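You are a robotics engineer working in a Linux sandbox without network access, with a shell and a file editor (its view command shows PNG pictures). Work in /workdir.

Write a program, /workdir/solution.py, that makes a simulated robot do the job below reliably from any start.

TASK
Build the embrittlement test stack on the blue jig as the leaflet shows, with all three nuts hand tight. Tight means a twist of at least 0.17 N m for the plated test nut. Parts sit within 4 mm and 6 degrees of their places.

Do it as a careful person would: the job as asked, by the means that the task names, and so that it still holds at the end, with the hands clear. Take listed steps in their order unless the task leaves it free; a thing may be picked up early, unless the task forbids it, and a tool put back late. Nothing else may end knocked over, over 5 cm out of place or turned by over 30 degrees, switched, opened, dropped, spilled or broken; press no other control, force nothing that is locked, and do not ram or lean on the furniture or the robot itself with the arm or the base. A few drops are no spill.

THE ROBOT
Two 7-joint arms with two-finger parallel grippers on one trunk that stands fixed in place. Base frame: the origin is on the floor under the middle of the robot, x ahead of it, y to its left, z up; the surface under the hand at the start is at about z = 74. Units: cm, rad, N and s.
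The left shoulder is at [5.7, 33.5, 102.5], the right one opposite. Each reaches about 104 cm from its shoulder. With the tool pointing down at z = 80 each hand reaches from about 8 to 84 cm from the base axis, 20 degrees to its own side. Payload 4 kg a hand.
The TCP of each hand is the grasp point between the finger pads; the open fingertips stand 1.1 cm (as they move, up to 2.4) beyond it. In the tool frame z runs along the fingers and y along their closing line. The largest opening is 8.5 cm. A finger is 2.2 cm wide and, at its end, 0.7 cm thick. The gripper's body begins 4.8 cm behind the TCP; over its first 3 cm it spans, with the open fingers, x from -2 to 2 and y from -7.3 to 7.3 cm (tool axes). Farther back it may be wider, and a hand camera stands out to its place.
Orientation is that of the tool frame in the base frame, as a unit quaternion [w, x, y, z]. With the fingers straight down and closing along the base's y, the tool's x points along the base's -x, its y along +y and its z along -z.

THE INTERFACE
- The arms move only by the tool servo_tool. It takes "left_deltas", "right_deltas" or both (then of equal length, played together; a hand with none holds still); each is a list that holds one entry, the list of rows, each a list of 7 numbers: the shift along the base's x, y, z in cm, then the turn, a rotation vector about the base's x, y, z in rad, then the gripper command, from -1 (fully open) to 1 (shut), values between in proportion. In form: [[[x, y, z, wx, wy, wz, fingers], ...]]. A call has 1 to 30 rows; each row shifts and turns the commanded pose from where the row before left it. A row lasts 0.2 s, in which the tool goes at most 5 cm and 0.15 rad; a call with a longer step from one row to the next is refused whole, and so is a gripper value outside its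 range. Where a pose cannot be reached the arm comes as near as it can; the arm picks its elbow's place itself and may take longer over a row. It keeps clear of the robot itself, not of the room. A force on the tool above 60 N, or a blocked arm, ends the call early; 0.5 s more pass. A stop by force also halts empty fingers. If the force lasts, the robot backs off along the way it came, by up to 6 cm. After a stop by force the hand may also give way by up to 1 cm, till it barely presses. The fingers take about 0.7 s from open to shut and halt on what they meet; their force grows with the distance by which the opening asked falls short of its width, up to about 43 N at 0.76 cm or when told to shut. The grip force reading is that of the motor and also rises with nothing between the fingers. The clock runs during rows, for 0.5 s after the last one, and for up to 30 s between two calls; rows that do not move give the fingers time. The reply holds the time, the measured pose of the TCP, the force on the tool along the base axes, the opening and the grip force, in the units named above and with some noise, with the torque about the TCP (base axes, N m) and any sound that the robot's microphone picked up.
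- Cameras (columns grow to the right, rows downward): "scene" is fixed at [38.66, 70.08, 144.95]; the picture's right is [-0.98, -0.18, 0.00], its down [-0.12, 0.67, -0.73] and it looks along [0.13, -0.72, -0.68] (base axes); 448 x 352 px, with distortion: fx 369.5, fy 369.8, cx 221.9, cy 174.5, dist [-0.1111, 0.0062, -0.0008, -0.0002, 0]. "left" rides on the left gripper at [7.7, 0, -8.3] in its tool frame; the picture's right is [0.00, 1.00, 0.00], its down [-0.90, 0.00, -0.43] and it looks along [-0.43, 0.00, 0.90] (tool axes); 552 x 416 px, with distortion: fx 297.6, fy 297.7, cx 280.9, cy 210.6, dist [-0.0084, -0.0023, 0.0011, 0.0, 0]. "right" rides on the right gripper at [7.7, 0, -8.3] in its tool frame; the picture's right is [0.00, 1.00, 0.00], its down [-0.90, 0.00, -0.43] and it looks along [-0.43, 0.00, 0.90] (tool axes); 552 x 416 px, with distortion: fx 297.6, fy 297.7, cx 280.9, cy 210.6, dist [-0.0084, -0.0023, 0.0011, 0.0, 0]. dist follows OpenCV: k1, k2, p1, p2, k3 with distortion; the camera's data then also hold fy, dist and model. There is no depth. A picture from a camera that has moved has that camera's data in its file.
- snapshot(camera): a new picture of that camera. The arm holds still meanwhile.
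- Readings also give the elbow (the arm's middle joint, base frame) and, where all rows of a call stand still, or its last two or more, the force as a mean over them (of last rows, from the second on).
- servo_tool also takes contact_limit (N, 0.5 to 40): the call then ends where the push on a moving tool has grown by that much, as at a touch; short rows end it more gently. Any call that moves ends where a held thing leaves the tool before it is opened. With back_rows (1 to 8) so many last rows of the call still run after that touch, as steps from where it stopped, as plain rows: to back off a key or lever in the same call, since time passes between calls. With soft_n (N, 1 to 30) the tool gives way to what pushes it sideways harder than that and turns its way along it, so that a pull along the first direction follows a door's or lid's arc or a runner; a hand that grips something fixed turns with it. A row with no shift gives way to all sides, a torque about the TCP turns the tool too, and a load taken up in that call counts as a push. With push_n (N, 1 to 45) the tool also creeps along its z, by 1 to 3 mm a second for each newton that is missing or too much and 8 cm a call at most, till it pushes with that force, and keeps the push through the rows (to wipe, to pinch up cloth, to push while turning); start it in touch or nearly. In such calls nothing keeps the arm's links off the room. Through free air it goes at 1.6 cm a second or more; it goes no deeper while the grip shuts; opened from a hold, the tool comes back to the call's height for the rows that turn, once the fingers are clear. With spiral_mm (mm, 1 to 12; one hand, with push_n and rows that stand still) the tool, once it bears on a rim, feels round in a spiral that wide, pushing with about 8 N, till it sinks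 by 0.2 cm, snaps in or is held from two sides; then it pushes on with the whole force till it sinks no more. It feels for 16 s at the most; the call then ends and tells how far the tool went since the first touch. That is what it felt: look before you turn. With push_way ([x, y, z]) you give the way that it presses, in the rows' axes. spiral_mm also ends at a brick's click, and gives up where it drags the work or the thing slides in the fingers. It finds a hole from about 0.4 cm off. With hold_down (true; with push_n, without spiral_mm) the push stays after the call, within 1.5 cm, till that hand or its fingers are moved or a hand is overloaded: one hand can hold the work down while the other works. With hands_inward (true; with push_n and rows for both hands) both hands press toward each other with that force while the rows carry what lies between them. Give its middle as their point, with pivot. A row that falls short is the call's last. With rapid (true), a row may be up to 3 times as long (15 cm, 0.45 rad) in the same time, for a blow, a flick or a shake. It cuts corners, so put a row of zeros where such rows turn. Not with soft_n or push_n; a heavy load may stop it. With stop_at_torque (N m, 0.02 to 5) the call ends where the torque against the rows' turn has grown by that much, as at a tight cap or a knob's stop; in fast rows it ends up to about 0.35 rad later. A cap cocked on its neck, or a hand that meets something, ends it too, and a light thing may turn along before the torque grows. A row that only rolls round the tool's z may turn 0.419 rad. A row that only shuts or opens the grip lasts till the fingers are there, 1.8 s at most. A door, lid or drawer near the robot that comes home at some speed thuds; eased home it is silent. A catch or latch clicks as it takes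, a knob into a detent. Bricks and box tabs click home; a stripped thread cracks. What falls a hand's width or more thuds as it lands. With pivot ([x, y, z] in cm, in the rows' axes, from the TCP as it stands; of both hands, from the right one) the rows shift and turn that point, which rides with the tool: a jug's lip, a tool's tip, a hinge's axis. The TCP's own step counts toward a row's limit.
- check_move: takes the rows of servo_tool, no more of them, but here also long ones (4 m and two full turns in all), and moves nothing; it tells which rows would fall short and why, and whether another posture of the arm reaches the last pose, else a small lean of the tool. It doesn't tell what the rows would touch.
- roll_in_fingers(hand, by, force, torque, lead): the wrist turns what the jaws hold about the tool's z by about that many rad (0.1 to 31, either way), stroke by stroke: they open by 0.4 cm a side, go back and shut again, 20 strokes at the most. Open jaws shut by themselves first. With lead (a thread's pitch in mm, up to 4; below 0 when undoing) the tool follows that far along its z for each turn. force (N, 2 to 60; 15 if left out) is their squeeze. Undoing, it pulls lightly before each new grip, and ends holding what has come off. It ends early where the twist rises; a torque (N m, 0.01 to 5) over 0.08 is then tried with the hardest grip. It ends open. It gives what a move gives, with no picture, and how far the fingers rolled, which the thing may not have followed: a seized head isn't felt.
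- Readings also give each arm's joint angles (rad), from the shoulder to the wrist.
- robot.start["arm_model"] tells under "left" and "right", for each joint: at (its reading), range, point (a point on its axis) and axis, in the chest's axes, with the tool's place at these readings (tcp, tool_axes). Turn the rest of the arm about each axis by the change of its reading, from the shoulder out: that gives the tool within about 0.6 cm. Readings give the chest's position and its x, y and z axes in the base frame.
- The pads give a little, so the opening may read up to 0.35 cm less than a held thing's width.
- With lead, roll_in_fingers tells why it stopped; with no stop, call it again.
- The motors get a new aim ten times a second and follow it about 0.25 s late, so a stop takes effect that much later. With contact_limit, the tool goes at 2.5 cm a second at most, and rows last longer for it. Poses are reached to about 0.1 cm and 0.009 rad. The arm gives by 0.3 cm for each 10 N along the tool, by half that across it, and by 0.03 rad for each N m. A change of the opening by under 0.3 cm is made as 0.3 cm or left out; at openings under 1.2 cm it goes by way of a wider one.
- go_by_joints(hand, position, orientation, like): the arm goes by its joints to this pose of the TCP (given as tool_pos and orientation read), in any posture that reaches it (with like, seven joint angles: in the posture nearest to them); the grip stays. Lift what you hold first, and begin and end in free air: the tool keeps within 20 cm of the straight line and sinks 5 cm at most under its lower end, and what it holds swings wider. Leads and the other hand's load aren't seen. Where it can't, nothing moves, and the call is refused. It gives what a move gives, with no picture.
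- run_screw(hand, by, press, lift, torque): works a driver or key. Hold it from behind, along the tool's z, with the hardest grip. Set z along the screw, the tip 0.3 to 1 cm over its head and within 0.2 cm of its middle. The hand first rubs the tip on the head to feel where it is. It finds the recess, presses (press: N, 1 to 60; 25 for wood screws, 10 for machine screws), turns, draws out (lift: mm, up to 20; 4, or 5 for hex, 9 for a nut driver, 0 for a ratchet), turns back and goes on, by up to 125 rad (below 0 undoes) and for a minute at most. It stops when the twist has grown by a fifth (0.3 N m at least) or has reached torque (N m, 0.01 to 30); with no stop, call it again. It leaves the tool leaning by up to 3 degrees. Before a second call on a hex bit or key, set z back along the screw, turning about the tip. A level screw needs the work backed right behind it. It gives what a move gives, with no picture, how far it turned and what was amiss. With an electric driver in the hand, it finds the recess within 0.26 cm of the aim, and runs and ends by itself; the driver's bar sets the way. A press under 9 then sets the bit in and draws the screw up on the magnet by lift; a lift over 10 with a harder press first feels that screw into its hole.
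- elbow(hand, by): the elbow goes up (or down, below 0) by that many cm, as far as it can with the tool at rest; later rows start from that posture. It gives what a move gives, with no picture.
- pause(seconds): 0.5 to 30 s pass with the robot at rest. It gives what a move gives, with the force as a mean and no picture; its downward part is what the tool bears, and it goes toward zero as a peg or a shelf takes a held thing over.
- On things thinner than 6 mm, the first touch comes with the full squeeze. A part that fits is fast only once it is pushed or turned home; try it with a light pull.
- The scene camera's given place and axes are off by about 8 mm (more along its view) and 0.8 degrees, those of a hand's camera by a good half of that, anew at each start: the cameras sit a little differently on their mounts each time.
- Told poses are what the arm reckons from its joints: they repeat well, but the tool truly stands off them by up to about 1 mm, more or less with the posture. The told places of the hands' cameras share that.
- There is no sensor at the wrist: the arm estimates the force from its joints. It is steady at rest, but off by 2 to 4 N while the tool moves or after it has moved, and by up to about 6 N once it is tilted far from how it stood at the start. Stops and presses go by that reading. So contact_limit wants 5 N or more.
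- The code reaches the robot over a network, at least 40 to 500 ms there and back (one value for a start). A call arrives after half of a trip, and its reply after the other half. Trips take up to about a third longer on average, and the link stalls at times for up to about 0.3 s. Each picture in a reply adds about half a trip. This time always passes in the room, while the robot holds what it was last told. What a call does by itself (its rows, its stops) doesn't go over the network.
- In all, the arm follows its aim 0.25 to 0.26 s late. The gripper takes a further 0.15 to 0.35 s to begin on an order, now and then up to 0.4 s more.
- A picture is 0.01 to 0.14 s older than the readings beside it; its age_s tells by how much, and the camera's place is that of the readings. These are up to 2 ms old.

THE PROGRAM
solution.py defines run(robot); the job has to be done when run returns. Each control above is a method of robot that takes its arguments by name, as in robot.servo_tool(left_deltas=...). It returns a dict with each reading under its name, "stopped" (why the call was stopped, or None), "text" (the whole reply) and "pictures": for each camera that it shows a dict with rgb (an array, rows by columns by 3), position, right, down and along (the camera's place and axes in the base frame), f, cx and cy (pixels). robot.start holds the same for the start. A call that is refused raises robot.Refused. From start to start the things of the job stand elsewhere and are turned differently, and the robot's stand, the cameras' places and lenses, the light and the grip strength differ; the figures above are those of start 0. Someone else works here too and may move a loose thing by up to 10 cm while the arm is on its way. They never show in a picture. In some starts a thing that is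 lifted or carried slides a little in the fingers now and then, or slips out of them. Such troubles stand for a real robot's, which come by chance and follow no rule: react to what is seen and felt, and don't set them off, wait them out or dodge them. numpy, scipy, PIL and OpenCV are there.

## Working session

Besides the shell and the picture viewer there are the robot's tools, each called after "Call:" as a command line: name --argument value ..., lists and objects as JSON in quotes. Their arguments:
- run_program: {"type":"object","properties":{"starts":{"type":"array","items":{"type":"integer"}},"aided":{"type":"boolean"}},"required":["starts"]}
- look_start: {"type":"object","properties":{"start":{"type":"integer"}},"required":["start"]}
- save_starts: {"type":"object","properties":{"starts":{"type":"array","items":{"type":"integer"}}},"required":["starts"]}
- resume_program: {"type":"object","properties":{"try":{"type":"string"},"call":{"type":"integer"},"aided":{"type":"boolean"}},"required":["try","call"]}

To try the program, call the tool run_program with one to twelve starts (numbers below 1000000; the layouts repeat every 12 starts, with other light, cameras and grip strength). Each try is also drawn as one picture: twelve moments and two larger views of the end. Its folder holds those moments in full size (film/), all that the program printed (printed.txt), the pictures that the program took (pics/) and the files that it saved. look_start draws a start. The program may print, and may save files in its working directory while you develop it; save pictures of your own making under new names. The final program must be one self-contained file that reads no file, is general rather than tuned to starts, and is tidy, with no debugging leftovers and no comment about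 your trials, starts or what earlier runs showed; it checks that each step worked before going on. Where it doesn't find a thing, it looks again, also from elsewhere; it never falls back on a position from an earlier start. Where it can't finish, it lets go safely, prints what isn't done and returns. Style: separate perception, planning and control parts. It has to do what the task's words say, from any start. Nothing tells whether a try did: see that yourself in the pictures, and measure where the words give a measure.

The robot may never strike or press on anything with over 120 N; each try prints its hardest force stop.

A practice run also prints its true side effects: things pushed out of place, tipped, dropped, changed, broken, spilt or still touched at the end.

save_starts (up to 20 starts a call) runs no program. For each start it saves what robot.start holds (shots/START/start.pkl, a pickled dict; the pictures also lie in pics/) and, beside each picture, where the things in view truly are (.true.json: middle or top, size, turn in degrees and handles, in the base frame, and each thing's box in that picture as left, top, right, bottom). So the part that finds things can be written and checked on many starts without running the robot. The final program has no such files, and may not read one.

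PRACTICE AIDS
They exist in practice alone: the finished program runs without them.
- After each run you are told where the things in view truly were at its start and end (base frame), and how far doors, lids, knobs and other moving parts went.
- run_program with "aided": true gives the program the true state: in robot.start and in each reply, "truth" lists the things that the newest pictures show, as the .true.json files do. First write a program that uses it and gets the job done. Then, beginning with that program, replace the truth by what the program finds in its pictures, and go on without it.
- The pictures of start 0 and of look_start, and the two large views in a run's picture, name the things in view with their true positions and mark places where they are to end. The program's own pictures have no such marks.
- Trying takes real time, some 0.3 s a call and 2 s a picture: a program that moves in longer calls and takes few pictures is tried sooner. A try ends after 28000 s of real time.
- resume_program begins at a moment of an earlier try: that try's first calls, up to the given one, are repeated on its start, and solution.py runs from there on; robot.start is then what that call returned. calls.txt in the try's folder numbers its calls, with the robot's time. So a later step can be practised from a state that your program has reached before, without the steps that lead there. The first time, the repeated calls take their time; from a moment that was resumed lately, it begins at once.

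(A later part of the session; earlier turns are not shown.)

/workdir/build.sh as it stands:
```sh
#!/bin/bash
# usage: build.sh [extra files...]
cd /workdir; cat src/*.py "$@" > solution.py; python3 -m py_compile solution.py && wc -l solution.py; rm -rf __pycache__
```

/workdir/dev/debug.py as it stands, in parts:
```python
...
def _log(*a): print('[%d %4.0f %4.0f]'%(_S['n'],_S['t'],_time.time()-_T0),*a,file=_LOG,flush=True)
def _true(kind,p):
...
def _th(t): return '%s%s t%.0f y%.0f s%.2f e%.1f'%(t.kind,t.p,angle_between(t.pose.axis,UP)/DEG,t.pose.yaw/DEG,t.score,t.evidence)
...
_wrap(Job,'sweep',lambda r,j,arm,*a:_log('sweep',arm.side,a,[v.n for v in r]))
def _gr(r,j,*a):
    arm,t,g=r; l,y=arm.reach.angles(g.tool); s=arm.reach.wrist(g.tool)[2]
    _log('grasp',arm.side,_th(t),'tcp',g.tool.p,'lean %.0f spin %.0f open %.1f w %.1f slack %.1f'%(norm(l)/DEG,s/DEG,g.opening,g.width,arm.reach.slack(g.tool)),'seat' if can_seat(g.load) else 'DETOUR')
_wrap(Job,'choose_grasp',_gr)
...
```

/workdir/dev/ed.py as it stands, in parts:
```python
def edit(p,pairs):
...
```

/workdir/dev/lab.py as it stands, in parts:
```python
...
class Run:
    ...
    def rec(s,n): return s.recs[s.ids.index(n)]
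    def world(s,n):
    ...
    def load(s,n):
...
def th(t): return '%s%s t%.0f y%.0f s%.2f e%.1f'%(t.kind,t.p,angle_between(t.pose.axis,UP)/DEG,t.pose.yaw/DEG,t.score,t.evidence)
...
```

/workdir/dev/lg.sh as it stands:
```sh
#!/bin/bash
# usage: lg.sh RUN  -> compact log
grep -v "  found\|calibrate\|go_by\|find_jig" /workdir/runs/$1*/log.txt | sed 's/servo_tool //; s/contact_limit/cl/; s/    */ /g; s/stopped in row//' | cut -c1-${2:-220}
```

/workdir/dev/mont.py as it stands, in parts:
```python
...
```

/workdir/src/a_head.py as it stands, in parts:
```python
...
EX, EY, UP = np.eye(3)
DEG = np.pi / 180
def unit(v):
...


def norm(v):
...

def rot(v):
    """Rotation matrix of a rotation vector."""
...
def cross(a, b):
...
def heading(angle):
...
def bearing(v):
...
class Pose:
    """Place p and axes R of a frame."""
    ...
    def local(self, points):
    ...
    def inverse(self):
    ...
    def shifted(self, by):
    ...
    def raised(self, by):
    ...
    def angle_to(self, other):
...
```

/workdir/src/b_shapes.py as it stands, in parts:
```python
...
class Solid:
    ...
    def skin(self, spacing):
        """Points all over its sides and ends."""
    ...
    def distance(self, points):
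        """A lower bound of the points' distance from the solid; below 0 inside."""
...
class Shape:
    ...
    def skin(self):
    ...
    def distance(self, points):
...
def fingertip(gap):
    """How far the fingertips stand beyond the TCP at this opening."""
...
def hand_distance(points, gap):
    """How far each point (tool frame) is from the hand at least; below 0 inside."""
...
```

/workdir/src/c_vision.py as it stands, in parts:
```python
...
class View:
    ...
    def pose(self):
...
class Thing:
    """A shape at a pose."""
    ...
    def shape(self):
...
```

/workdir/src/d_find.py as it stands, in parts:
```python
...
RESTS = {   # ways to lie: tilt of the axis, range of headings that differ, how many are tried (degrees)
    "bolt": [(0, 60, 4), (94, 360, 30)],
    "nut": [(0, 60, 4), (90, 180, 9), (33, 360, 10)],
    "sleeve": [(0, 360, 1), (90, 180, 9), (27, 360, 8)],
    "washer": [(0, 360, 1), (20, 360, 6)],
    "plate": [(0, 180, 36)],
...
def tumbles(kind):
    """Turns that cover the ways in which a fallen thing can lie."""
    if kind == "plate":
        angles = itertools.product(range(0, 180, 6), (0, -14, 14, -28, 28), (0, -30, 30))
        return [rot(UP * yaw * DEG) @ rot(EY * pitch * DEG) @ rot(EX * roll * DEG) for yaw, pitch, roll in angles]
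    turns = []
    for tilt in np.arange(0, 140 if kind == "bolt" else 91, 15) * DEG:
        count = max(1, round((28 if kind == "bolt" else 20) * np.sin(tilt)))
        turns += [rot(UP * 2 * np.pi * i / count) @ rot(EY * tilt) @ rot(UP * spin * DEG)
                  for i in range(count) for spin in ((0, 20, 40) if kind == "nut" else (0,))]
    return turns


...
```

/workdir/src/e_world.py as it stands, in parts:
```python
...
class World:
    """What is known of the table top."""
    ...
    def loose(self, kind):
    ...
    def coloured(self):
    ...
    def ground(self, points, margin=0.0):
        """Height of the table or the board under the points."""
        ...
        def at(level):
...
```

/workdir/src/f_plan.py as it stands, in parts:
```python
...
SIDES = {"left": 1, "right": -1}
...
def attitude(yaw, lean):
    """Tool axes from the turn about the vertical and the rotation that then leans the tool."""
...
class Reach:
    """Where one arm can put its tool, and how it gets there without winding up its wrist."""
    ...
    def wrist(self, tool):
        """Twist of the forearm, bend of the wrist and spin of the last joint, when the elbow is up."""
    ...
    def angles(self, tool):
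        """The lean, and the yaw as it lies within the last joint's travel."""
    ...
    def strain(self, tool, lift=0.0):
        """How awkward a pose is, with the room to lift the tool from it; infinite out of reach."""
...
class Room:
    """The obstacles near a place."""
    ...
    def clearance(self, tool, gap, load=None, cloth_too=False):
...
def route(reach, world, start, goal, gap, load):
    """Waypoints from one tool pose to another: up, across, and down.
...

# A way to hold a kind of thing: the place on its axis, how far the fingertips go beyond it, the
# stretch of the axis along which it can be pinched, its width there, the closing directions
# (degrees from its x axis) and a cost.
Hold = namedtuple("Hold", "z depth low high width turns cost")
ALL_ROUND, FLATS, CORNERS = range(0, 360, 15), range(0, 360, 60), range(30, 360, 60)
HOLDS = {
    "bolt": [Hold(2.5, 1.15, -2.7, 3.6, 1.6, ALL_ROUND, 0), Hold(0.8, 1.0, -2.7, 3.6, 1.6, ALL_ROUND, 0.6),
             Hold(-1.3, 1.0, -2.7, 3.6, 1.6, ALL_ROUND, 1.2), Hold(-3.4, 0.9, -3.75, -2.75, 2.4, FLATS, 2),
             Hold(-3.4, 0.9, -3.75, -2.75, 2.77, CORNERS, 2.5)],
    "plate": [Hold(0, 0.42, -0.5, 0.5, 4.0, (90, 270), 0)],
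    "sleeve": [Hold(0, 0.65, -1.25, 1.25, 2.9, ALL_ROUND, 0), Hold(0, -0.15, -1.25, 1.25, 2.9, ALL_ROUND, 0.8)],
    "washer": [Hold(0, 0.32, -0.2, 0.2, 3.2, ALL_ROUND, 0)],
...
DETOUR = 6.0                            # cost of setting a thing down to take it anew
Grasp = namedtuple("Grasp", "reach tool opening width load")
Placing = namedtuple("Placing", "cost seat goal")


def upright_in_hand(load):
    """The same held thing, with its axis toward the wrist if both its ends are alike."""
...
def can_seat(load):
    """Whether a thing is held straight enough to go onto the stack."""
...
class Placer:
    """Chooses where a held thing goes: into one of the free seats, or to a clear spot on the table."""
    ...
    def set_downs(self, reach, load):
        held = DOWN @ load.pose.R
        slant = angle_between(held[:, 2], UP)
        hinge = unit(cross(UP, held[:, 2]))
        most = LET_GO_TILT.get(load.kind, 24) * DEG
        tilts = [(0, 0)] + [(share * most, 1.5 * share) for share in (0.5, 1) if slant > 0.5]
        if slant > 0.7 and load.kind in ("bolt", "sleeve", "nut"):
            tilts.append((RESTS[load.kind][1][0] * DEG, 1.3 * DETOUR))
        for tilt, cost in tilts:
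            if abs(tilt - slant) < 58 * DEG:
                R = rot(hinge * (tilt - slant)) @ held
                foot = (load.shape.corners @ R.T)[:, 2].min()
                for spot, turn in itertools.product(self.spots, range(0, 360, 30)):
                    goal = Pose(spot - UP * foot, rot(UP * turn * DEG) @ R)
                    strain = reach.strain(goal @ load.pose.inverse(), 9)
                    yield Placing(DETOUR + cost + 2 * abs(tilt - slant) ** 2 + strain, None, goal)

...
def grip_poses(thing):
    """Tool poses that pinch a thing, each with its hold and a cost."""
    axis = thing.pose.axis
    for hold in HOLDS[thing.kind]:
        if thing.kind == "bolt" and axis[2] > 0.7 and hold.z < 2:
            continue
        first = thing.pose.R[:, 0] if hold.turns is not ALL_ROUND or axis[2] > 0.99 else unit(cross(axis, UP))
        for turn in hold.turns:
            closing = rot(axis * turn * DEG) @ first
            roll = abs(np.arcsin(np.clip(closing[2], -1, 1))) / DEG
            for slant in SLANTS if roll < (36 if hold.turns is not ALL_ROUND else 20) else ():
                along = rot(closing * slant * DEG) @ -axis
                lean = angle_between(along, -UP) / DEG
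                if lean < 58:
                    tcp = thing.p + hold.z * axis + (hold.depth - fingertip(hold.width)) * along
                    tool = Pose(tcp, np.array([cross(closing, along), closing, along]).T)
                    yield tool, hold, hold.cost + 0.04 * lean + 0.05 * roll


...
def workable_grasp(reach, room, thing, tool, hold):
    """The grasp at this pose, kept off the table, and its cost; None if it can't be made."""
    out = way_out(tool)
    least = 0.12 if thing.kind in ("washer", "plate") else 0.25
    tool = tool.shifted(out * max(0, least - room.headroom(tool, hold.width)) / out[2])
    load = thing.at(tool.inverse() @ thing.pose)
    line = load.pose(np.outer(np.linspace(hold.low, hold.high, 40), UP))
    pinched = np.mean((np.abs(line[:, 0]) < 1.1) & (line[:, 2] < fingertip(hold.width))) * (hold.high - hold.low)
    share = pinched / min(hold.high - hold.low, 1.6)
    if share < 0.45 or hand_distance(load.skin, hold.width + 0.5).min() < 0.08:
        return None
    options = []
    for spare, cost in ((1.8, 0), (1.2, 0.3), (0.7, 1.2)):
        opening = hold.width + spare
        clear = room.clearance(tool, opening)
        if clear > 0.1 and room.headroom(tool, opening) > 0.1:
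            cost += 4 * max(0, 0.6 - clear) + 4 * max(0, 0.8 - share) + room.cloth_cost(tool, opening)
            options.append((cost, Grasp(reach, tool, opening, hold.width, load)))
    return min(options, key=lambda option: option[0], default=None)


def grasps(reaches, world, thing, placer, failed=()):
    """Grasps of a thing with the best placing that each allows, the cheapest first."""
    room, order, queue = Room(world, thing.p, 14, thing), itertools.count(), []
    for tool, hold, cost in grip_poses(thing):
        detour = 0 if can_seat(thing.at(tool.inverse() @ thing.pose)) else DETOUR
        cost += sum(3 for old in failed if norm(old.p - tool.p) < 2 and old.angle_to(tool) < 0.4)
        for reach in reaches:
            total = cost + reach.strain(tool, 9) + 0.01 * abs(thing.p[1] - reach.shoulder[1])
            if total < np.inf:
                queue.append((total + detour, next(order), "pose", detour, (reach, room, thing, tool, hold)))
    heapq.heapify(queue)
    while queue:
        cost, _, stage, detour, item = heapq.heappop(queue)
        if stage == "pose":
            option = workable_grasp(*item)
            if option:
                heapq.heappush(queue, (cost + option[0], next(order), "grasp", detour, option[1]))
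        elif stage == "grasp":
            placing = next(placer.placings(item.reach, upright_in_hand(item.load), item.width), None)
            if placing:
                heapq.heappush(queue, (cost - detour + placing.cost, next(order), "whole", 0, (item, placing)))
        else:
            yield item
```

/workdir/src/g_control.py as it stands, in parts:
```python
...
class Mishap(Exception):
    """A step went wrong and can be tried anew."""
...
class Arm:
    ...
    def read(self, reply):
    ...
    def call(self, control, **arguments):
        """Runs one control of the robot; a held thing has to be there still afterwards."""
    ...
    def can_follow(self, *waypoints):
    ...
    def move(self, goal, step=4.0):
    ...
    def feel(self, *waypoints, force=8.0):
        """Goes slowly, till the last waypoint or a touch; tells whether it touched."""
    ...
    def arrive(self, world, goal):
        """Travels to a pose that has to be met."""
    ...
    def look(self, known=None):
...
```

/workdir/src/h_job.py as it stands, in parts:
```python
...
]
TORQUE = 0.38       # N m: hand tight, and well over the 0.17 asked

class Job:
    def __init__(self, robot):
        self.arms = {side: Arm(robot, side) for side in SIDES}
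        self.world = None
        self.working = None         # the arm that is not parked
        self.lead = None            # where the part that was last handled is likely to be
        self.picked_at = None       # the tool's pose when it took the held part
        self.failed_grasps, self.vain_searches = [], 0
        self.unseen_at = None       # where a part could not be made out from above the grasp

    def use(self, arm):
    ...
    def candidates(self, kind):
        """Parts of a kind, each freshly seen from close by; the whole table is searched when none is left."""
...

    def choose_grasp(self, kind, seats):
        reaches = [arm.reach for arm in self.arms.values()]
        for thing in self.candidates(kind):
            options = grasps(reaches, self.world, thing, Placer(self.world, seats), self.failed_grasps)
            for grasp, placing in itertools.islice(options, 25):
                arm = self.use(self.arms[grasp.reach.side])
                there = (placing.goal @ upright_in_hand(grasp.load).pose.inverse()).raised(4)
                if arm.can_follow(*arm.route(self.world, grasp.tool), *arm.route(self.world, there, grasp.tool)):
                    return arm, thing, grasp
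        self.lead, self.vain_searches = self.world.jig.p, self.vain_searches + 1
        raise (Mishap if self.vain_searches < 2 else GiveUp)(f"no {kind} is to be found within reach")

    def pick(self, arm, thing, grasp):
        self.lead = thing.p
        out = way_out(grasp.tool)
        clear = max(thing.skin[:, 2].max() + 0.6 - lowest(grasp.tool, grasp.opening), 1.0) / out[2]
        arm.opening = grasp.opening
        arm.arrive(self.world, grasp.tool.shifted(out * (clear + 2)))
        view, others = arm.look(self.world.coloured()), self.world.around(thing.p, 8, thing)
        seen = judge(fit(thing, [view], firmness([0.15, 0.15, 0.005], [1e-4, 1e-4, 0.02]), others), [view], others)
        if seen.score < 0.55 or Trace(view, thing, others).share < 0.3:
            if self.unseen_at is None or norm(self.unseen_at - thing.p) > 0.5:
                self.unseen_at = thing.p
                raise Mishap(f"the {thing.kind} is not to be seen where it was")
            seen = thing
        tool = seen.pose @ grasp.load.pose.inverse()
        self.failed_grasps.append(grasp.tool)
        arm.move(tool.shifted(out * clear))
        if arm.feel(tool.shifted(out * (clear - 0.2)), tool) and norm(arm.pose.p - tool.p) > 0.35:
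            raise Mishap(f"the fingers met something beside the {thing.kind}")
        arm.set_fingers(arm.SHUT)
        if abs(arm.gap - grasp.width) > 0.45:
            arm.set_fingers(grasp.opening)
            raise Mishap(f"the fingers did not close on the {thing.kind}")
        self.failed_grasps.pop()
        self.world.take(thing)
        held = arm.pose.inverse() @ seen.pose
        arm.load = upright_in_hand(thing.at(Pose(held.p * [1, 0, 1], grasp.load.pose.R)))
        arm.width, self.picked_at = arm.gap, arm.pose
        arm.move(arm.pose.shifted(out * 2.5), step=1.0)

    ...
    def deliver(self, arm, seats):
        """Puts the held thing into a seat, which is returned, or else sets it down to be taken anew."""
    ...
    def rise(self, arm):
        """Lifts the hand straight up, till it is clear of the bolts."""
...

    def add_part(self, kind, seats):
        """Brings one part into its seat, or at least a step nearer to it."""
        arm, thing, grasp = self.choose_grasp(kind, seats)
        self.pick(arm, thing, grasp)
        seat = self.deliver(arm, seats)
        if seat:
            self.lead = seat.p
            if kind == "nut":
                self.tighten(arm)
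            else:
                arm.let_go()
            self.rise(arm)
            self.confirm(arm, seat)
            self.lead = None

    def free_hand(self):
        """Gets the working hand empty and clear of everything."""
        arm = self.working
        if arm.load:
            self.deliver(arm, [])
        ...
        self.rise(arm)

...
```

```bash
cd /workdir && cat dev/ed.py; for f in runs/01[1-5]*/log.txt; do grep -H -B3 "slipped" $f | grep -i "left the tool\|slipped\|picked" | cut -c1-260; done | head -70
```

```text
def edit(p,pairs):
    s=open(p).read()
    for a,b in pairs:
        if isinstance(a,tuple):
            i=s.index(a[0]); j=s.index(a[1],i); s=s[:i]+b+s[j:]
        else:
            assert s.count(a)==1,(p,a,s.count(a)); s=s.replace(a,b)
    open(p,'w').write(s)
runs/012_start15/log.txt-[116  270  539]     servo_tool {} [53.81, -5.68, 85.68] gap 0.0 F [0.9, -0.4, 2.2] stopped in row 7 (left hand): the held thing left the tool; the commanded pose is now the measured one 
runs/012_start15/log.txt:[116  270  539] MISHAP insert the bolt slipped out of the left hand
runs/012_start21/log.txt-[146  296  591] picked gap 2.99 load [-0.05  0.    1.72] err[-0.02 -0.09  0.05] tilt 0 yaw 177.0
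runs/012_start21/log.txt-[148  299  597]     servo_tool {} [53.78, 14.72, 88.68] gap 0.0 F [0.5, -0.9, 0.5] stopped in row 11 (left hand): the held thing left the tool; the commanded pose is now the measured one 
runs/012_start21/log.txt:[148  299  597] MISHAP present the sleeve slipped out of the left hand
runs/012_start22/log.txt-[86  197  406]     servo_tool {} [78.1, 21.85, 85.07] gap 0.0 F [1.6, -0.3, 0.9] stopped in row 4 (left hand): the held thing left the tool; the commanded pose is now the measured one 
runs/012_start22/log.txt:[86  197  406] MISHAP pick the bolt slipped out of the left hand
runs/012_start22/log.txt-[101  235  451] picked gap 1.57 load [0.81 0.   3.84] err[ 0.02 -0.02 -0.04] tilt 94 yaw 177.0
runs/012_start22/log.txt-[103  239  455]     servo_tool {} [44.02, -6.01, 92.87] gap 0.0 F [2.1, -1.4, 1.6] stopped in row 15 (left hand): the held thing left the tool; the commanded pose is now the measured one 
runs/012_start22/log.txt:[103  239  455] MISHAP present the bolt slipped out of the left hand
runs/013_start14/log.txt-[234  437  740]     servo_tool {} [53.0, -28.48, 80.5] gap 0.0 F [0.3, -0.9, -0.1] stopped in row 4 (right hand): the held thing left the tool 
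runs/013_start14/log.txt:[234  437  740] MISHAP pick the washer slipped out of the right hand
runs/013_start14/log.txt-[358  859 1720] picked gap 2.41 load [-0.02 -0.    1.96] err[0.   0.04 0.1 ] tilt 0 yaw 62.0
runs/013_start14/log.txt-[360  861 1723]     servo_tool {} [46.57, 2.76, 85.73] gap 0.0 F [0.6, -0.5, 1.1] stopped in row 6 (right hand): the held thing left the tool 
runs/013_start14/log.txt:[360  861 1723] MISHAP present the nut slipped out of the right hand
runs/013_start15/log.txt-[85  190  346] picked gap 1.55 load [ 0.07 -0.    3.77] err[-0.    0.   -0.03] tilt 1 yaw 0.0
runs/013_start15/log.txt-[87  193  351]     servo_tool {} [50.73, 10.62, 93.05] gap 0.0 F [-0.1, -0.3, 0.0] stopped in row 14 (left hand): the held thing left the tool 
runs/013_start15/log.txt:[87  193  351] MISHAP present the bolt slipped out of the left hand
runs/013_start15/log.txt-[147  299  486] picked gap 1.55 load [ 0.59 -0.    3.74] err[-0.01  0.02 -0.01] tilt 1 yaw 29.0
runs/013_start15/log.txt-[149  301  488]     servo_tool {} [78.69, 33.33, 91.99] gap 0.0 F [1.0, -0.2, -0.5] stopped in row 4 (left hand): the held thing left the tool 
runs/013_start15/log.txt:[149  301  488] MISHAP present the bolt slipped out of the left hand
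runs/013_start15/log.txt-[237  536  776]     servo_tool {} [82.41, 29.89, 79.31] gap 0.0 F [-0.1, 0.8, -0.6] stopped in row 4 (left hand): the held thing left the tool 
runs/013_start15/log.txt:[237  536  776] MISHAP pick the bolt slipped out of the left hand
runs/013_start15/log.txt-[254  576  824] picked gap 1.55 load [-0.88 -0.    2.7 ] err[ 0.06 -0.07 -0.38] tilt 91 yaw 42.0
runs/013_start15/log.txt-[260  591  847]     servo_tool {} [34.81, -10.07, 85.05] gap 0.0 F [0.6, 0.1, 2.2] stopped in row 10 (left hand): the held thing left the tool 
runs/013_start15/log.txt:[260  591  847] MISHAP present the bolt slipped out of the left hand
runs/013_start17/log.txt-[66  157  293]     servo_tool {} [50.99, 8.51, 84.03] gap 0.0 F [-0.8, -0.9, 1.5] stopped in row 4 (left hand): the held thing left the tool 
runs/013_start17/log.txt:[66  157  293] MISHAP pick the bolt slipped out of the left hand
runs/013_start22/log.txt-[109  226  378] picked gap 1.57 load [-1.28 -0.    3.57] err[-0.32 -0.03  0.08] tilt 94 yaw 178.0
runs/013_start22/log.txt-[111  228  380]     servo_tool {} [44.66, -10.58, 87.09] gap 0.0 F [3.2, -2.6, 1.3] stopped in row 4 (left hand): the held thing left the tool 
runs/013_start22/log.txt:[111  228  380] MISHAP present the bolt slipped out of the left hand
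runs/013_start22/log.txt-[347  614  983]     servo_tool {} [62.26, -40.04, 79.13] gap 0.0 F [-0.3, 0.4, 2.8] stopped in row 4 (right hand): the held thing left the tool 
runs/013_start22/log.txt:[347  614  983] MISHAP pick the nut slipped out of the right hand
runs/015_start23/log.txt-[124  276  593] picked gap 1.56 load [0.02 0.   3.84] err[-0.03 -0.05 -0.07] tilt 0 yaw 55.0
runs/015_start23/log.txt-[126  277  596]     servo_tool {} [63.89, 14.18, 92.24] gap 0.0 F [-0.2, 0.6, -1.3] stopped in row 4 (left hand): the held thing left the tool 
runs/015_start23/log.txt:[126  277  596] MISHAP present the bolt slipped out of the left hand
runs/015_start25/log.txt-[161  330  637] picked gap 1.57 load [-1.21 -0.    3.65] err[ 0.06  0.04 -0.1 ] tilt 94 yaw -82.0
runs/015_start25/log.txt-[163  334  642]     servo_tool {} [43.55, 4.44, 93.32] gap 0.0 F [-2.1, -2.3, -1.1] stopped in row 19 (right hand): the held thing left the tool 
runs/015_start25/log.txt:[163  334  642] MISHAP present the bolt slipped out of the right hand
runs/015_start25/log.txt-[354  685 1079]     servo_tool {} [44.46, -8.24, 79.43] gap 0.0 F [-1.0, -1.5, -0.7] stopped in row 4 (right hand): the held thing left the tool 
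runs/015_start25/log.txt:[354  685 1079] MISHAP pick the sleeve slipped out of the right hand
runs/015_start33/log.txt-[150  331  698] picked gap 1.55 load [ 0.07 -0.    3.81] err[ 0.06  0.01 -0.05] tilt 0 yaw -116.0
runs/015_start33/log.txt-[152  334  702]     servo_tool {} [53.53, 4.73, 93.29] gap 0.0 F [-1.3, -1.0, 0.1] stopped in row 12 (left hand): the held thing left the tool 
runs/015_start33/log.txt:[152  334  702] MISHAP present the bolt slipped out of the left hand
runs/015_start33/log.txt-[236  487  887]     servo_tool {} [62.68, -3.11, 80.53] gap 2.96 F [0.6, -0.3, 1.5] stopped in row 4 (right hand): the held thing left the tool 
runs/015_start33/log.txt:[236  487  887] MISHAP pick the plate slipped out of the right hand
runs/015_start33/log.txt-[405  795 1293] picked gap 4.0 load [ 0.   -0.    1.79] err[ 0.04  0.11 -0.08] tilt 0 yaw -90.0
runs/015_start33/log.txt-[407  797 1295]     servo_tool {} [57.36, 7.84, 88.64] gap 0.0 F [-0.1, -2.0, -0.6] stopped in row 7 (left hand): the held thing left the tool 
runs/015_start33/log.txt:[407  797 1295] MISHAP present the plate slipped out of the left hand
```

```bash
cd /workdir && cp -r src /tmp/src_before_plate && python3 - <<'EOF'
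exec(open('dev/ed.py').read())
edit('src/f_plan.py',[
(("# A way to hold a kind","ALL_ROUND, FLATS"),'''# A way to hold a kind of thing: the place on its axis, how far the fingertips go beyond it, the
# stretch of the axis along which it can be pinched, its width there, the closing directions
# (degrees from its x axis), a cost, and the frame that all this refers to if it isn't the thing's own.
Hold = namedtuple("Hold", "z depth low high width turns cost frame", defaults=[Pose()])
'''),
('''    "plate": [Hold(0, 0.42, -0.5, 0.5, 4.0, (90, 270), 0)],
''','''    "plate": [Hold(0, 0.42, -0.5, 0.5, 4.0, (90, 270), 0.9 * abs(x), Pose(x * EX)) for x in np.linspace(-6.6, 6.6, 13)]
    + [Hold(1.2, 0.9, -2, 2, 1.0, (90, 270), 3 + 0.9 * abs(x), Pose(x * EX, rot(EX * roll * DEG)))
       for x in (0, -2.75, 2.75) for roll in (-90, 90)],
'''),
('''    axis = thing.pose.axis
    for hold in HOLDS[thing.kind]:
        if thing.kind''','''    for hold in HOLDS[thing.kind]:
        frame = thing.pose @ hold.frame
        axis = frame.axis
        if thing.kind'''),
("first = thing.pose.R[:, 0] if","first = frame.R[:, 0] if"),
("tcp = thing.p + hold.z","tcp = frame.p + hold.z"),
("line = load.pose(np.outer(","line = (load.pose @ hold.frame)(np.outer("),
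])
EOF
cd dev && cat >> lab.py <<'EOF'
def start_of(n): return pickle.load(open(f'/workdir/shots/{n%12}/start.pkl','rb'))
def full_world(r,n):
    W=r.world(n); first=[i for i in r.ids if r.rec(i)['world'] and r.rec(i)['world']['things']][0]
    for t in r.world(first).things:
        if t.kind in World.STANDS and abs(t.skin[:,2].min()-W.table-1.8)<0.25 and not any(o.kind==t.kind and norm(o.p-t.p)<0.5 for o in W.things): W.stands.append(Thing(World.STANDS[t.kind],t.pose))
    return W
def reaches(n): s=start_of(n); return [Reach(s,side) for side in SIDES]
def gs(g,p):
    l,y=g.reach.angles(g.tool); return '%s tcp%s lean %.0f spin %.0f open %.1f load %s %s'%(g.reach.side,g.tool.p,norm(l)/DEG,g.reach.wrist(g.tool)[2]/DEG,g.opening,g.load.p,'seat' if p.seat else 'table')
EOF
cat > p2.py <<'EOF'
from lab import *
import time
for name,n in (('015_start24',390),('015_start25',383),('015_start23',317),('015_start30',480),('015_start33',507)):
    r=Run(name); n=max(i for i in r.ids if i<=n); W=full_world(r,n); R=reaches(int(name.split('start')[1]))
    t=W.loose('plate')[0]; seats=[Thing('plate',W.jig.pose@Pose([0,0,5.45]))]; t0=time.time()
    print(name,th(t),W.jig.pose.local(t.p),[s.kind for s in W.stands])
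    for g,p in itertools.islice(grasps(R,W,t,Placer(W,seats)),3): print('   ',gs(g,p))
    print('  %.1fs'%(time.time()-t0))
EOF
python3 p2.py
```

```text
015_start24 plate[ 66.89 -12.49  75.84] t16 y92 s0.97 e25.4 [ 7.48  7.46 -0.37] ['rails', 'rails']
    right tcp[ 66.48 -16.92  77.92] lean 16 spin 110 open 5.8 load [4.4  0.   2.18] seat
    right tcp[ 66.46 -16.76  78.  ] lean 16 spin 121 open 5.8 load [4.42 0.   1.88] seat
    right tcp[ 66.47 -17.08  78.01] lean 16 spin 98 open 5.8 load [4.34 0.   2.65] seat
  0.4s
015_start25 plate[66.46  2.24 75.99] t17 y91 s1.02 e25.8 [-7.21  6.99 -0.28] ['rails', 'rails']
    right tcp[65.78  6.63 78.04] lean 17 spin 136 open 5.8 load [-4.4  -0.    2.12] seat
    right tcp[65.77  7.73 78.04] lean 17 spin 136 open 5.8 load [-5.5  -0.    2.12] seat
    right tcp[65.76  6.79 78.12] lean 18 spin 139 open 5.8 load [-4.35 -0.    2.59] seat
  0.4s
015_start23 plate[61.87  2.51 76.19] t20 y88 s1.02 e22.7 [-7.53  7.45 -0.08] ['rails', 'rails']
    right tcp[61.32  6.95 78.13] lean 20 spin 148 open 5.8 load [-4.4   0.    2.12] seat
    right tcp[61.29  6.79 78.19] lean 20 spin 144 open 5.8 load [-4.41  0.    1.8 ] seat
    right tcp[61.29  7.11 78.21] lean 20 spin 151 open 5.8 load [-4.34  0.    2.6 ] seat
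  0.5s
015_start30 plate[61.4   7.77 75.88] t5 y85 s1.01 e24.0 [-2.71  6.92 -0.35] ['rails', 'rails']
    left tcp[61.77 12.14 78.06] lean 0 spin 106 open 4.7 load [4.38 0.   2.2 ] seat
    left tcp[61.87 13.23 78.16] lean 0 spin 105 open 5.2 load [5.48 0.   2.29] seat
    left tcp[61.88 13.39 78.15] lean 5 spin 98 open 5.2 load [5.42 0.   2.77] seat
  1.0s
015_start33 plate[60.21 10.68 75.35] t1 y91 s1.04 e28.7 [-5.68  5.71 -0.91] ['rails', 'rails']
    left tcp[60.07 16.58 77.6 ] lean 23 spin 130 open 5.8 load [ 6.31  0.   -0.19] table
    right tcp[60.07 16.58 77.6 ] lean 23 spin 111 open 5.8 load [-6.31  0.   -0.19] table
    right tcp[60.07 16.58 77.6 ] lean 23 spin 291 open 5.8 load [ 6.31  0.   -0.19] table
  1.1s
```

```bash
cd /workdir/dev && cat > mkstate.py <<'EOF'
# usage: mkstate.py RUN VIEW  -> dev/state.py (state as known at that view)
from lab import *
import base64
name,n=sys.argv[1],int(sys.argv[2]); r=Run(name); n=max(i for i in r.ids if i<=n); W=full_world(r,n)
s=start_of(int(name.split('start')[1]))
pk=lambda ts:[(t.kind,t.p.tolist(),t.pose.R.tolist(),float(t.score),float(t.evidence)) for t in ts]
cams={}
for side in SIDES:
    q=[q for q in r.recs if q['side']==side and q['n']<=max(n,60)][-1]; cams[side]=(q['error'][0].tolist(),q['error'][1].tolist(),float(q['cast']))
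st=dict(jig=pk([W.jig,W.leaflet]),stack=pk(W.stack),things=pk(W.things),stands=pk(W.stands),cams=cams,side=r.rec(n)['side'],model=s['arm_model'],cp=s['chest position'],ca=s['chest axes'])
open('state.py','w').write('''
# ---- dev: restored state ----
_ST=__import__('pickle').loads(__import__('base64').b64decode(%r))
def _t(r):
    t=Thing(r[0],Pose(r[1],r[2]),r[3]); t.evidence=r[4]; return t
_oreach=Reach.__init__
Reach.__init__=lambda s,start,side:_oreach(s,{'arm_model':_ST['model'],'chest position':_ST['cp'],'chest axes':_ST['ca']},side)
def _prep(j):
    W=j.world=World(_t(_ST['jig'][0])); W.leaflet=_t(_ST['jig'][1])
    W.stack,W.things,W.stands=([_t(r) for r in _ST[k]] for k in ('stack','things','stands'))
    for side,(p,R,c) in _ST['cams'].items(): j.arms[side].camera.error=Pose(p,R); j.arms[side].camera.cast=c
    j.working=j.arms[_ST['side']]
Job.prepare=_prep
'''%base64.b64encode(pickle.dumps(st)).decode())
print('view',n,'side',st['side'],[th(t) for t in W.things],len(W.stack))
EOF
cat > only4.py <<'EOF'

LAYERS=LAYERS[:4]
EOF
cat > weigh.py <<'EOF'

_opick=Job.pick
def _pick(j,arm,t,g):
    _opick(j,arm,t,g)
    if t.kind=='plate':
        for k in range(2):
            r=arm.call('pause',seconds=2.0); v=arm.look(j.world.coloured()); _log('WEIGH',r[arm.side+'_contact_force'],r[arm.side+'_ft_torque'],_true('plate',arm.pose(arm.load.p)))
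Job.pick=_pick
EOF
python3 mkstate.py 015_start25 383; cd ..; grep -n "" runs/015_start25/calls.txt | sed -n 380,386p | cut -c1-150; ./build.sh dev/debug.py dev/state.py dev/only4.py dev/weigh.py
```

```text
view 383 side right ['nut[ 58.23 -41.91  74.73] t0 y0 s1.03 e8.4', 'nut[ 66.57 -33.64  75.73] t0 y14 s0.94 e6.8', 'washer[ 58.1  -33.61  75.99] t2 y176 s0.97 e7.7', 'washer[ 58.09 -27.12  75.97] t0 y0 s0.96 e7.4', 'ring[57.95 16.9  75.49] t0 y0 s1.05 e11.6', 'ring[57.96 23.45 75.51] t0 y-0 s1.03 e9.4', 'nut[ 72.83 -25.93  75.71] t0 y44 s0.69 e3.5', 'ring[ 58.51 -33.77  74.52] t0 y-0 s0.62 e1.8', 'ring[57.95 10.54 75.45] t0 y-0 s1.14 e14.1', 'plate[66.46  2.24 75.99] t17 y91 s1.02 e25.8', 'washer[ 58.07 -20.49  75.96] t0 y-0 s1.00 e7.7'] 7
380:380 725.1 s servo_tool
381:381 725.1 s snapshot
382:382 729.4 s servo_tool
383:383 729.5 s snapshot
384:384 732.2 s servo_tool
385:385 732.3 s snapshot
386:386 735.6 s servo_tool
2159 solution.py
```

Call:
resume_program --try "runs/015_start25" --call 383 --aided true

```text
start 25: the program ran to its end; ended at 768 s after 25 calls; force stops 0; side effects: none; picture: runs/016_start25/film.png
truly, at the start (base frame, cm): hardened plate middle [69.5, 5.0, 76.3], turned -90.0 degrees; hardened plate middle [69.5, -15.0, 76.3], turned -90.0 degrees; plated test bolt middle [46.1, -12.8, 77.7], turned -130.0 degrees; spacer sleeve middle [75.6, 8.0, 76.2], turned 92.0 degrees; hardened washer middle [58.0, -20.5, 76.0], turned -90.0 degrees; plated test bolt middle [48.2, 24.0, 75.0], turned -83.0 degrees; spacer sleeve middle [73.7, 22.0, 76.2], turned -96.0 degrees; hardened washer middle [58.0, -27.0, 76.0], turned -90.0 degrees; plated test bolt middle [62.6, 10.3, 78.7], turned 170.0 degrees; spacer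 sleeve middle [71.7, 30.8, 75.2], turned -35.0 degrees; hardened washer middle [58.0, -33.5, 76.0], turned -90.0 degrees; plated test nut middle [72.7, -25.9, 75.7], turned -18.0 degrees; plated test nut middle [58.2, -41.9, 74.7], turned 119.0 degrees; plated test nut middle [66.6, -33.6, 75.7], turned 135.0 degrees; blue t-shirt middle [66.2, 42.2, 78.4], its own corners (two of the hem, then the upper outer ends) [[67.0, 32.8, 74.3], [64.4, 43.2, 74.2], [79.1, 34.1, 75.2], [60.3, 35.3, 74.1]], the middle of its top edge [69.4, 53.2, 74.5], 12% lying open; bolt jig middle [59.5, -5.0, 76.3], turned -90.0 degrees
truly, at the end (base frame, cm): hardened plate middle [59.6, -5.1, 81.8], turned -90.0 degrees; hardened plate middle [59.5, -5.0, 78.3], turned -89.0 degrees; plated test bolt middle [59.5, 0.5, 80.5], turned -152.0 degrees; hardened washer middle [58.0, -20.5, 76.0], turned -90.0 degrees; plated test bolt middle [59.5, -10.5, 80.5], turned -88.0 degrees; spacer sleeve middle [59.5, -4.9, 80.0], turned -125.0 degrees; hardened washer middle [58.0, -27.0, 76.0], turned -90.0 degrees; plated test bolt middle [59.5, -5.0, 80.5], turned 150.0 degrees; spacer sleeve middle [59.5, -10.5, 80.0], turned -151.0 degrees; hardened washer middle [58.0, -33.5, 76.0], turned -90.0 degrees; plated test nut middle [72.7, -25.9, 75.7], turned -18.0 degrees; plated test nut middle [58.2, -41.9, 74.7], turned 119.0 degrees; plated test nut middle [66.6, -33.6, 75.7], turned 135.0 degrees
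The stack is built and its three nuts are tight.
calls 25 sim 767.6 real 640 cpu 2 MB 141
```

```bash
cd /workdir && dev/lg.sh 016 260
```

```text
[4  735  595] examine [66.46  2.24 75.99] ('plate',) [2, 4] ['plate[66.49  2.2  76.05] t15 y91 s1.03 e27.9 err[-0.01 -0. 0.05] tilt 16 yaw -90.0']
[5  735  596] grasp right plate[66.49  2.2  76.05] t15 y91 s1.03 e27.9 tcp [65.89  6.59 77.98] lean 15 spin 133 open 5.8 w 4.0 slack 7.9 seat
[9  744  602] {'cl': 8.0} [66.0, 6.5, 78.13] gap 5.83 F [-1.0, -0.5, 1.0]  
[11  747  609] picked gap 4.0 load [-4.37 -0. 2.14] err[ 0.01 -0.03  0.05] tilt 16 yaw -90.0
[12  750  612] pause (None, '') [65.33, 6.53, 80.46] gap 4.0 F [-1.1, -1.9, -4.8]  
[13  750  613] WEIGH [-1.1, -1.9, -4.8] [0.57, -0.03, 0.11] err[ 0.03 -0.02  0.08] tilt 16 yaw -90.0
[14  752  617] pause (None, '') [65.33, 6.53, 80.46] gap 4.0 F [-1.4, -2.2, -4.8]  
[15  752  617] WEIGH [-1.4, -2.2, -4.8] [0.61, -0.06, 0.12] err[ 0.03 -0.02  0.08] tilt 16 yaw -90.0
[18  755  622] in_hand 18 d [0.04 0.01 0.01] rot [0.01 0.76 0.01] s0.96 err[-0.02  0.03  0.03] tilt 1 yaw -90.0
[18  755  622] present seat [59.5  -5. 81.72] lean 0
[18  755  622] shift [ 0.04  0.03 -0.  ] err[ 0.04  0.04 -0.03] tilt 0 yaw -90.0
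[20  760  632] {'cl': 8.0} [59.56, -0.71, 83.95] gap 4.0 F [-2.0, -1.4, -1.9]  13 (right hand): TOUCH 
[20  760  632] insert True off [ 0.11 -0.09  0.18] err[-0.1 0.1  -0.08] tilt 1 yaw -90.0
[24  764  637] in_seat [24] ('d', array([ 0.06, -0.07,  0.1 ]), 's0.94') err[-0.1 0.1  -0.08] tilt 0 yaw -90.0
[25  768  640] end
```

```bash
cd /workdir && python3 - <<'EOF'
exec(open('dev/ed.py').read())
edit('src/f_plan.py',[
('''Placing = namedtuple("Placing", "cost seat goal")
''','''Placing = namedtuple("Placing", "cost seat goal")
Shove = namedtuple("Shove", "cost reach start end")
'''),
('''            tilts.append((RESTS[load.kind][1][0] * DEG, 1.3 * DETOUR))
''','''            tilts.append((RESTS[load.kind][1][0] * DEG, 1.3 * DETOUR))
        if load.kind == "plate" and abs(held[1, 2]) > 0.9:      # held by its faces: let go of on a long edge
            tilts.append((48 * DEG, 2))
'''),
(('def grasps(reaches, world','    for tool, hold, cost in grip_poses(thing):\n        detour'),'''def cost_of_repeating(tool, failed):
    return sum(3 for old in failed if norm(old.p - tool.p) < 2 and old.angle_to(tool) < 0.4)


def grasps(reaches, room, thing, placer, failed=()):
    """Grasps of a thing with the best placing that each allows, and their cost; the cheapest first."""
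    order, queue = itertools.count(), []
'''),
('''        cost += sum(3 for old in failed if norm(old.p - tool.p) < 2 and old.angle_to(tool) < 0.4)
''','''        cost += cost_of_repeating(tool, failed)
'''),
('''        else:
            yield item
''','''        else:
            yield *item, cost


def push_poses(room, thing, way):
    """Poses of the shut fingers just behind a thing that is to be pushed along a level way."""
    rel = thing.skin - thing.p
    line = thing.skin[np.abs(rel @ cross(UP, way)) < 1.2]
    rear = line[line @ way < np.min(line @ way) + 0.7]
    tip = thing.p + way * (np.min((rear - thing.p) @ way) - 1.7)
    tip[2] = max(rear[:, 2].min() + 0.1, room.world.ground(tip, 1.5) + 0.3)
    for quarter in range(4):
        tool = Pose(tip + UP * fingertip(0), attitude(bearing(way) + quarter * np.pi / 2, np.zeros(3)))
        if hand_distance(tool.local(thing.skin), 0).min() > 0.2:
            yield tool


def shoves(reaches, world, thing, placer, failed=()):
    """Strokes that push a cornered thing to where it can be grasped, the cheapest first."""
    room, options = Room(world, thing.p, 26, thing), []
    in_its_way = room.hard[room.hard[:, 2] > thing.skin[:, 2].min() + 0.3]
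    for way in (heading(world.jig.pose.yaw + turn * DEG) for turn in range(0, 360, 30)):
        starts = [(reach, start) for start in push_poses(room, thing, way) for reach in reaches]
        for length in np.arange(0, 13.6, 1.5):
            moved = thing.at(thing.pose.shifted(way * length))
            starts = [(reach, start) for reach, start in starts if room.clearance(start.shifted(way * length), 0) > 0.15
                      and reach.strain(start.shifted(way * length), 9) < np.inf]
            if not starts or length and moved.shape.distance(moved.pose.local(in_its_way)).min() < -0.3:
                break
            best = next(grasps(reaches, room, moved, placer), None) if length % 3 == 0 < length else None
            for reach, start in starts if best else ():
                cost = best[2] + 0.3 * length + reach.strain(start, 9) + cost_of_repeating(start, failed)
                options.append(Shove(cost, reach, start, start.shifted(way * (length + 0.5))))
    return sorted(options, key=lambda shove: shove.cost)
'''),
])
edit('src/d_find.py',[
('''        angles = itertools.product(range(0, 180, 6), (0, -14, 14, -28, 28), (0, -30, 30))
        return [rot(UP * yaw * DEG) @ rot(EY * pitch * DEG) @ rot(EX * roll * DEG) for yaw, pitch, roll in angles]
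''','''        slants = [*itertools.product(range(-56, 57, 14), (0, -30, 30)), *itertools.product((0, -14, 14), (-60, 60, 90))]
        return [rot(UP * yaw * DEG) @ rot(EY * pitch * DEG) @ rot(EX * roll * DEG)
                for yaw in range(0, 180, 6) for pitch, roll in slants]
'''),
])
s=open('src/h_job.py').read().replace('failed_grasps','failed_poses'); open('src/h_job.py','w').write(s)
edit('src/h_job.py',[
(('    def choose_grasp(self','    def pick(self'),'''    def choose_grasp(self, thing, placer):
        """The best grasp that an arm can make and carry through, and its cost; it is infinite if there is none."""
        options = grasps(self.reaches, Room(self.world, thing.p, 14, thing), thing, placer, self.failed_poses)
        for grasp, placing, cost in itertools.islice(options, 25):
            arm = self.use(self.arms[grasp.reach.side])
            there = (placing.goal @ upright_in_hand(grasp.load).pose.inverse()).raised(4)
            if arm.can_follow(*arm.route(self.world, grasp.tool), *arm.route(self.world, there, grasp.tool)):
                return grasp, cost
        return None, np.inf

    def shove(self, thing, placer, most):
        """Pushes a cornered thing into the open, if that costs less than so much; tells whether it did."""
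        for cost, reach, start, end in shoves(self.reaches, self.world, thing, placer, self.failed_poses)[:10]:
            arm = self.arms[reach.side]
            if cost < most and self.use(arm).can_follow(*arm.route(self.world, start), end):
                self.failed_poses.append(start)
                self.lead, arm.opening = thing.p, arm.SHUT
                arm.arrive(self.world, start.raised(2.5))
                if arm.feel(start) and norm(arm.pose.p - start.p) > 0.35:
                    raise Mishap(f"the fingers met something behind the {thing.kind}")
                arm.feel(end, force=14.0)
                gone = (arm.pose.p - start.p) * [1, 1, 0]
                thing.pose = thing.pose.shifted(gone - 0.5 * unit(gone))
                self.lead = thing.p
                arm.move(arm.pose.shifted(-0.4 * unit(gone)))
                self.rise(arm)
                return True
        return False

'''),
('''    def add_part(self, kind, seats):
        """Brings one part into its seat, or at least a step nearer to it."""
        arm, thing, grasp = self.choose_grasp(kind, seats)
        self.pick(arm, thing, grasp)
        seat = self.deliver(arm, seats)
        if seat:
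            self.lead = seat.p
            if kind == "nut":
''','''    def fetch(self, thing, grasp, seats):
        """Takes a part and puts it into a seat, or else down where it can be taken better."""
        arm = self.arms[grasp.reach.side]
        self.pick(arm, thing, grasp)
        seat = self.deliver(arm, seats)
        if seat:
            self.lead = seat.p
            if seat.kind == "nut":
'''),
('''    def free_hand(self):''','''    def add_part(self, kind, seats):
        """Brings one part into its seat, or at least a step nearer to it."""
        for thing in self.candidates(kind):
            placer = Placer(self.world, seats)
            grasp, cost = self.choose_grasp(thing, placer)
            if cost > AWKWARD and thing.score > 0.7 and self.shove(thing, placer, cost - DETOUR):
                return
            if grasp:
                self.fetch(thing, grasp, seats)
                return
        self.lead, self.vain_searches = self.world.jig.p, self.vain_searches + 1
        raise (Mishap if self.vain_searches < 2 else GiveUp)(f"no {kind} is to be found within reach")

    def free_hand(self):'''),
('''        self.world = None
''','''        self.reaches = [arm.reach for arm in self.arms.values()]
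        self.world = None
'''),
('''TORQUE = 0.38 ''','''AWKWARD = 15.0      # cost of a grasp from which it may be better to push the thing elsewhere first
TORQUE = 0.38 '''),
])
edit('dev/debug.py',[
('''def _gr(r,j,*a):
    arm,t,g=r; l,y''','''def _gr(r,j,t,pl):
    g,c=r
    if not g: return _log('NO GRASP',_th(t))
    arm=j.arms[g.reach.side]; l,y'''),
("'seat' if can_seat(g.load) else 'DETOUR')","'seat' if can_seat(g.load) else 'DETOUR','cost %.1f'%c)\n_wrap(Job,'shove',lambda r,j,t,*a:_log('SHOVE',r,_th(t),_true(t.kind,t.p)))"),
])
EOF
grep -h " grasp " runs/013*/log.txt | wc -l
cd dev && cat > p2.py <<'EOF'
from lab import *
import time
def show(W,R,t,seats):
    t0=time.time(); pl=Placer(W,seats)
    for g,p,c in itertools.islice(grasps(R,Room(W,t.p,14,t),t,pl),1): print('   %.1f'%c,gs(g,p))
    print('  %.1fs'%(time.time()-t0))
    for s in shoves(R,W,t,pl)[:2]: print('   shove %.1f'%s.cost,s.reach.side,s.start.p,s.end.p-s.start.p,'spin %.0f'%(s.reach.wrist(s.start)[2]/DEG))
    print('  %.1fs'%(time.time()-t0))
if __name__=='__main__':
  for name,n in (('015_start24',390),('015_start25',383),('015_start23',317),('015_start30',480),('015_start33',507)):
    r=Run(name); n=max(i for i in r.ids if i<=n); W=full_world(r,n); R=reaches(int(name.split('start')[1]))
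    t=W.loose('plate')[0]; seats=[Thing('plate',W.jig.pose@Pose([0,0,5.45]))]
    print(name,th(t),W.jig.pose.local(t.p),[s.kind for s in W.stands]); show(W,R,t,seats)
  for along in (0,2,-4):
    for back in (5.6,-5.6):
        t.pose=W.jig.pose@Pose([along,back,-0.8]); print('flat',along,back); show(W,R,t,seats)
  for along,back,z,roll in ((0,5,0.7,90),(3,4.6,0.6,-65),(0,-4.5,0.6,65),(4,-12,-0.3,90)):
        t.pose=W.jig.pose@Pose([along,back,z],rot(EX*roll*DEG)); print('edge',along,back,roll); show(W,R,t,seats)
EOF
python3 p2.py
```

```text
112
015_start24 plate[ 66.89 -12.49  75.84] t16 y92 s0.97 e25.4 [ 7.48  7.46 -0.37] ['rails', 'rails']
   7.2 right tcp[ 66.48 -16.92  77.92] lean 16 spin 110 open 5.8 load [4.4  0.   2.18] seat
  0.3s
   shove 7.7 right [70.43 -6.34 78.42] [-1.75 -3.03  0.  ] spin 53
   shove 7.9 right [70.43 -6.34 78.42] [-1.75 -3.03  0.  ] spin 143
  1.4s
015_start25 plate[66.46  2.24 75.99] t17 y91 s1.02 e25.8 [-7.21  6.99 -0.28] ['rails', 'rails']
   7.7 right tcp[65.78  6.63 78.04] lean 17 spin 136 open 5.8 load [-4.4  -0.    2.12] seat
  0.4s
   shove 5.5 right [66.5  -7.26 77.68] [-0.03  6.5   0.  ] spin 203
   shove 5.6 right [66.5  -7.26 77.68] [-0.03  6.5   0.  ] spin 23
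  1.9s
015_start23 plate[61.87  2.51 76.19] t20 y88 s1.02 e22.7 [-7.53  7.45 -0.08] ['rails', 'rails']
   7.4 right tcp[61.32  6.95 78.13] lean 20 spin 148 open 5.8 load [-4.4   0.    2.12] seat
  0.5s
   shove 5.2 right [61.86 -7.04 78.11] [0.  6.5 0. ] spin 115
   shove 5.4 right [61.86 -7.04 78.11] [0.  3.5 0. ] spin 115
  2.2s
015_start30 plate[61.4   7.77 75.88] t5 y85 s1.01 e24.0 [-2.71  6.92 -0.35] ['rails', 'rails']
   7.6 left tcp[61.77 12.14 78.06] lean 0 spin 106 open 4.7 load [4.38 0.   2.2 ] seat
  1.0s
  1.2s
015_start33 plate[60.21 10.68 75.35] t1 y91 s1.04 e28.7 [-5.68  5.71 -0.91] ['rails', 'rails']
   17.2 left tcp[60.07 16.58 77.6 ] lean 23 spin 130 open 5.8 load [ 6.31  0.   -0.19] table
  1.1s
  2.8s
flat 0 5.6
  1.5s
   shove 7.2 left [60.1  -4.5  77.68] [ 0.  12.5  0. ] spin 35
   shove 7.5 right [60.1  -4.5  77.68] [ 0.  12.5  0. ] spin 28
  12.9s
flat 0 -5.6
  1.2s
   shove 4.3 left [48.9  -4.5  77.68] [ 0.  12.5  0. ] spin 41
   shove 4.3 right [48.9  -4.5  77.68] [ 0.  12.5  0. ] spin 34
  9.8s
flat 2 5.6
  1.5s
   shove 5.7 left [60.1  12.5  77.68] [ -0.  -12.5   0. ] spin 201
   shove 5.9 left [60.1  12.5  77.68] [ -0.  -12.5   0. ] spin 21
  13.1s
flat 2 -5.6
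  1.2s
   shove 7.0 left [48.9  -6.5  77.68] [ 0.  12.5  0. ] spin 43
   shove 7.1 right [48.9  -6.5  77.68] [ 0.  12.5  0. ] spin 32
  10.6s
flat -4 5.6
  1.4s
   shove 4.4 left [60.1  -0.5  77.68] [ 0.  12.5  0. ] spin 32
   shove 4.4 right [60.1  -0.5  77.68] [ 0.  12.5  0. ] spin 31
  12.4s
flat -4 -5.6
  1.1s
   shove 4.4 right [48.9  -0.5  77.68] [0.  9.5 0. ] spin 38
   shove 4.4 left [48.9  -0.5  77.68] [0.  9.5 0. ] spin 38
  9.1s
edge 0 5 90
  0.5s
  0.5s
edge 3 4.6 -65
  0.2s
  0.4s
edge 0 -4.5 65
  0.4s
  0.6s
edge 4 -12 90
   12.8 left tcp[42.5  1.  78.7] lean 0 spin 132 open 2.8 load [0.   0.   2.73] table
  0.3s
  0.3s
```

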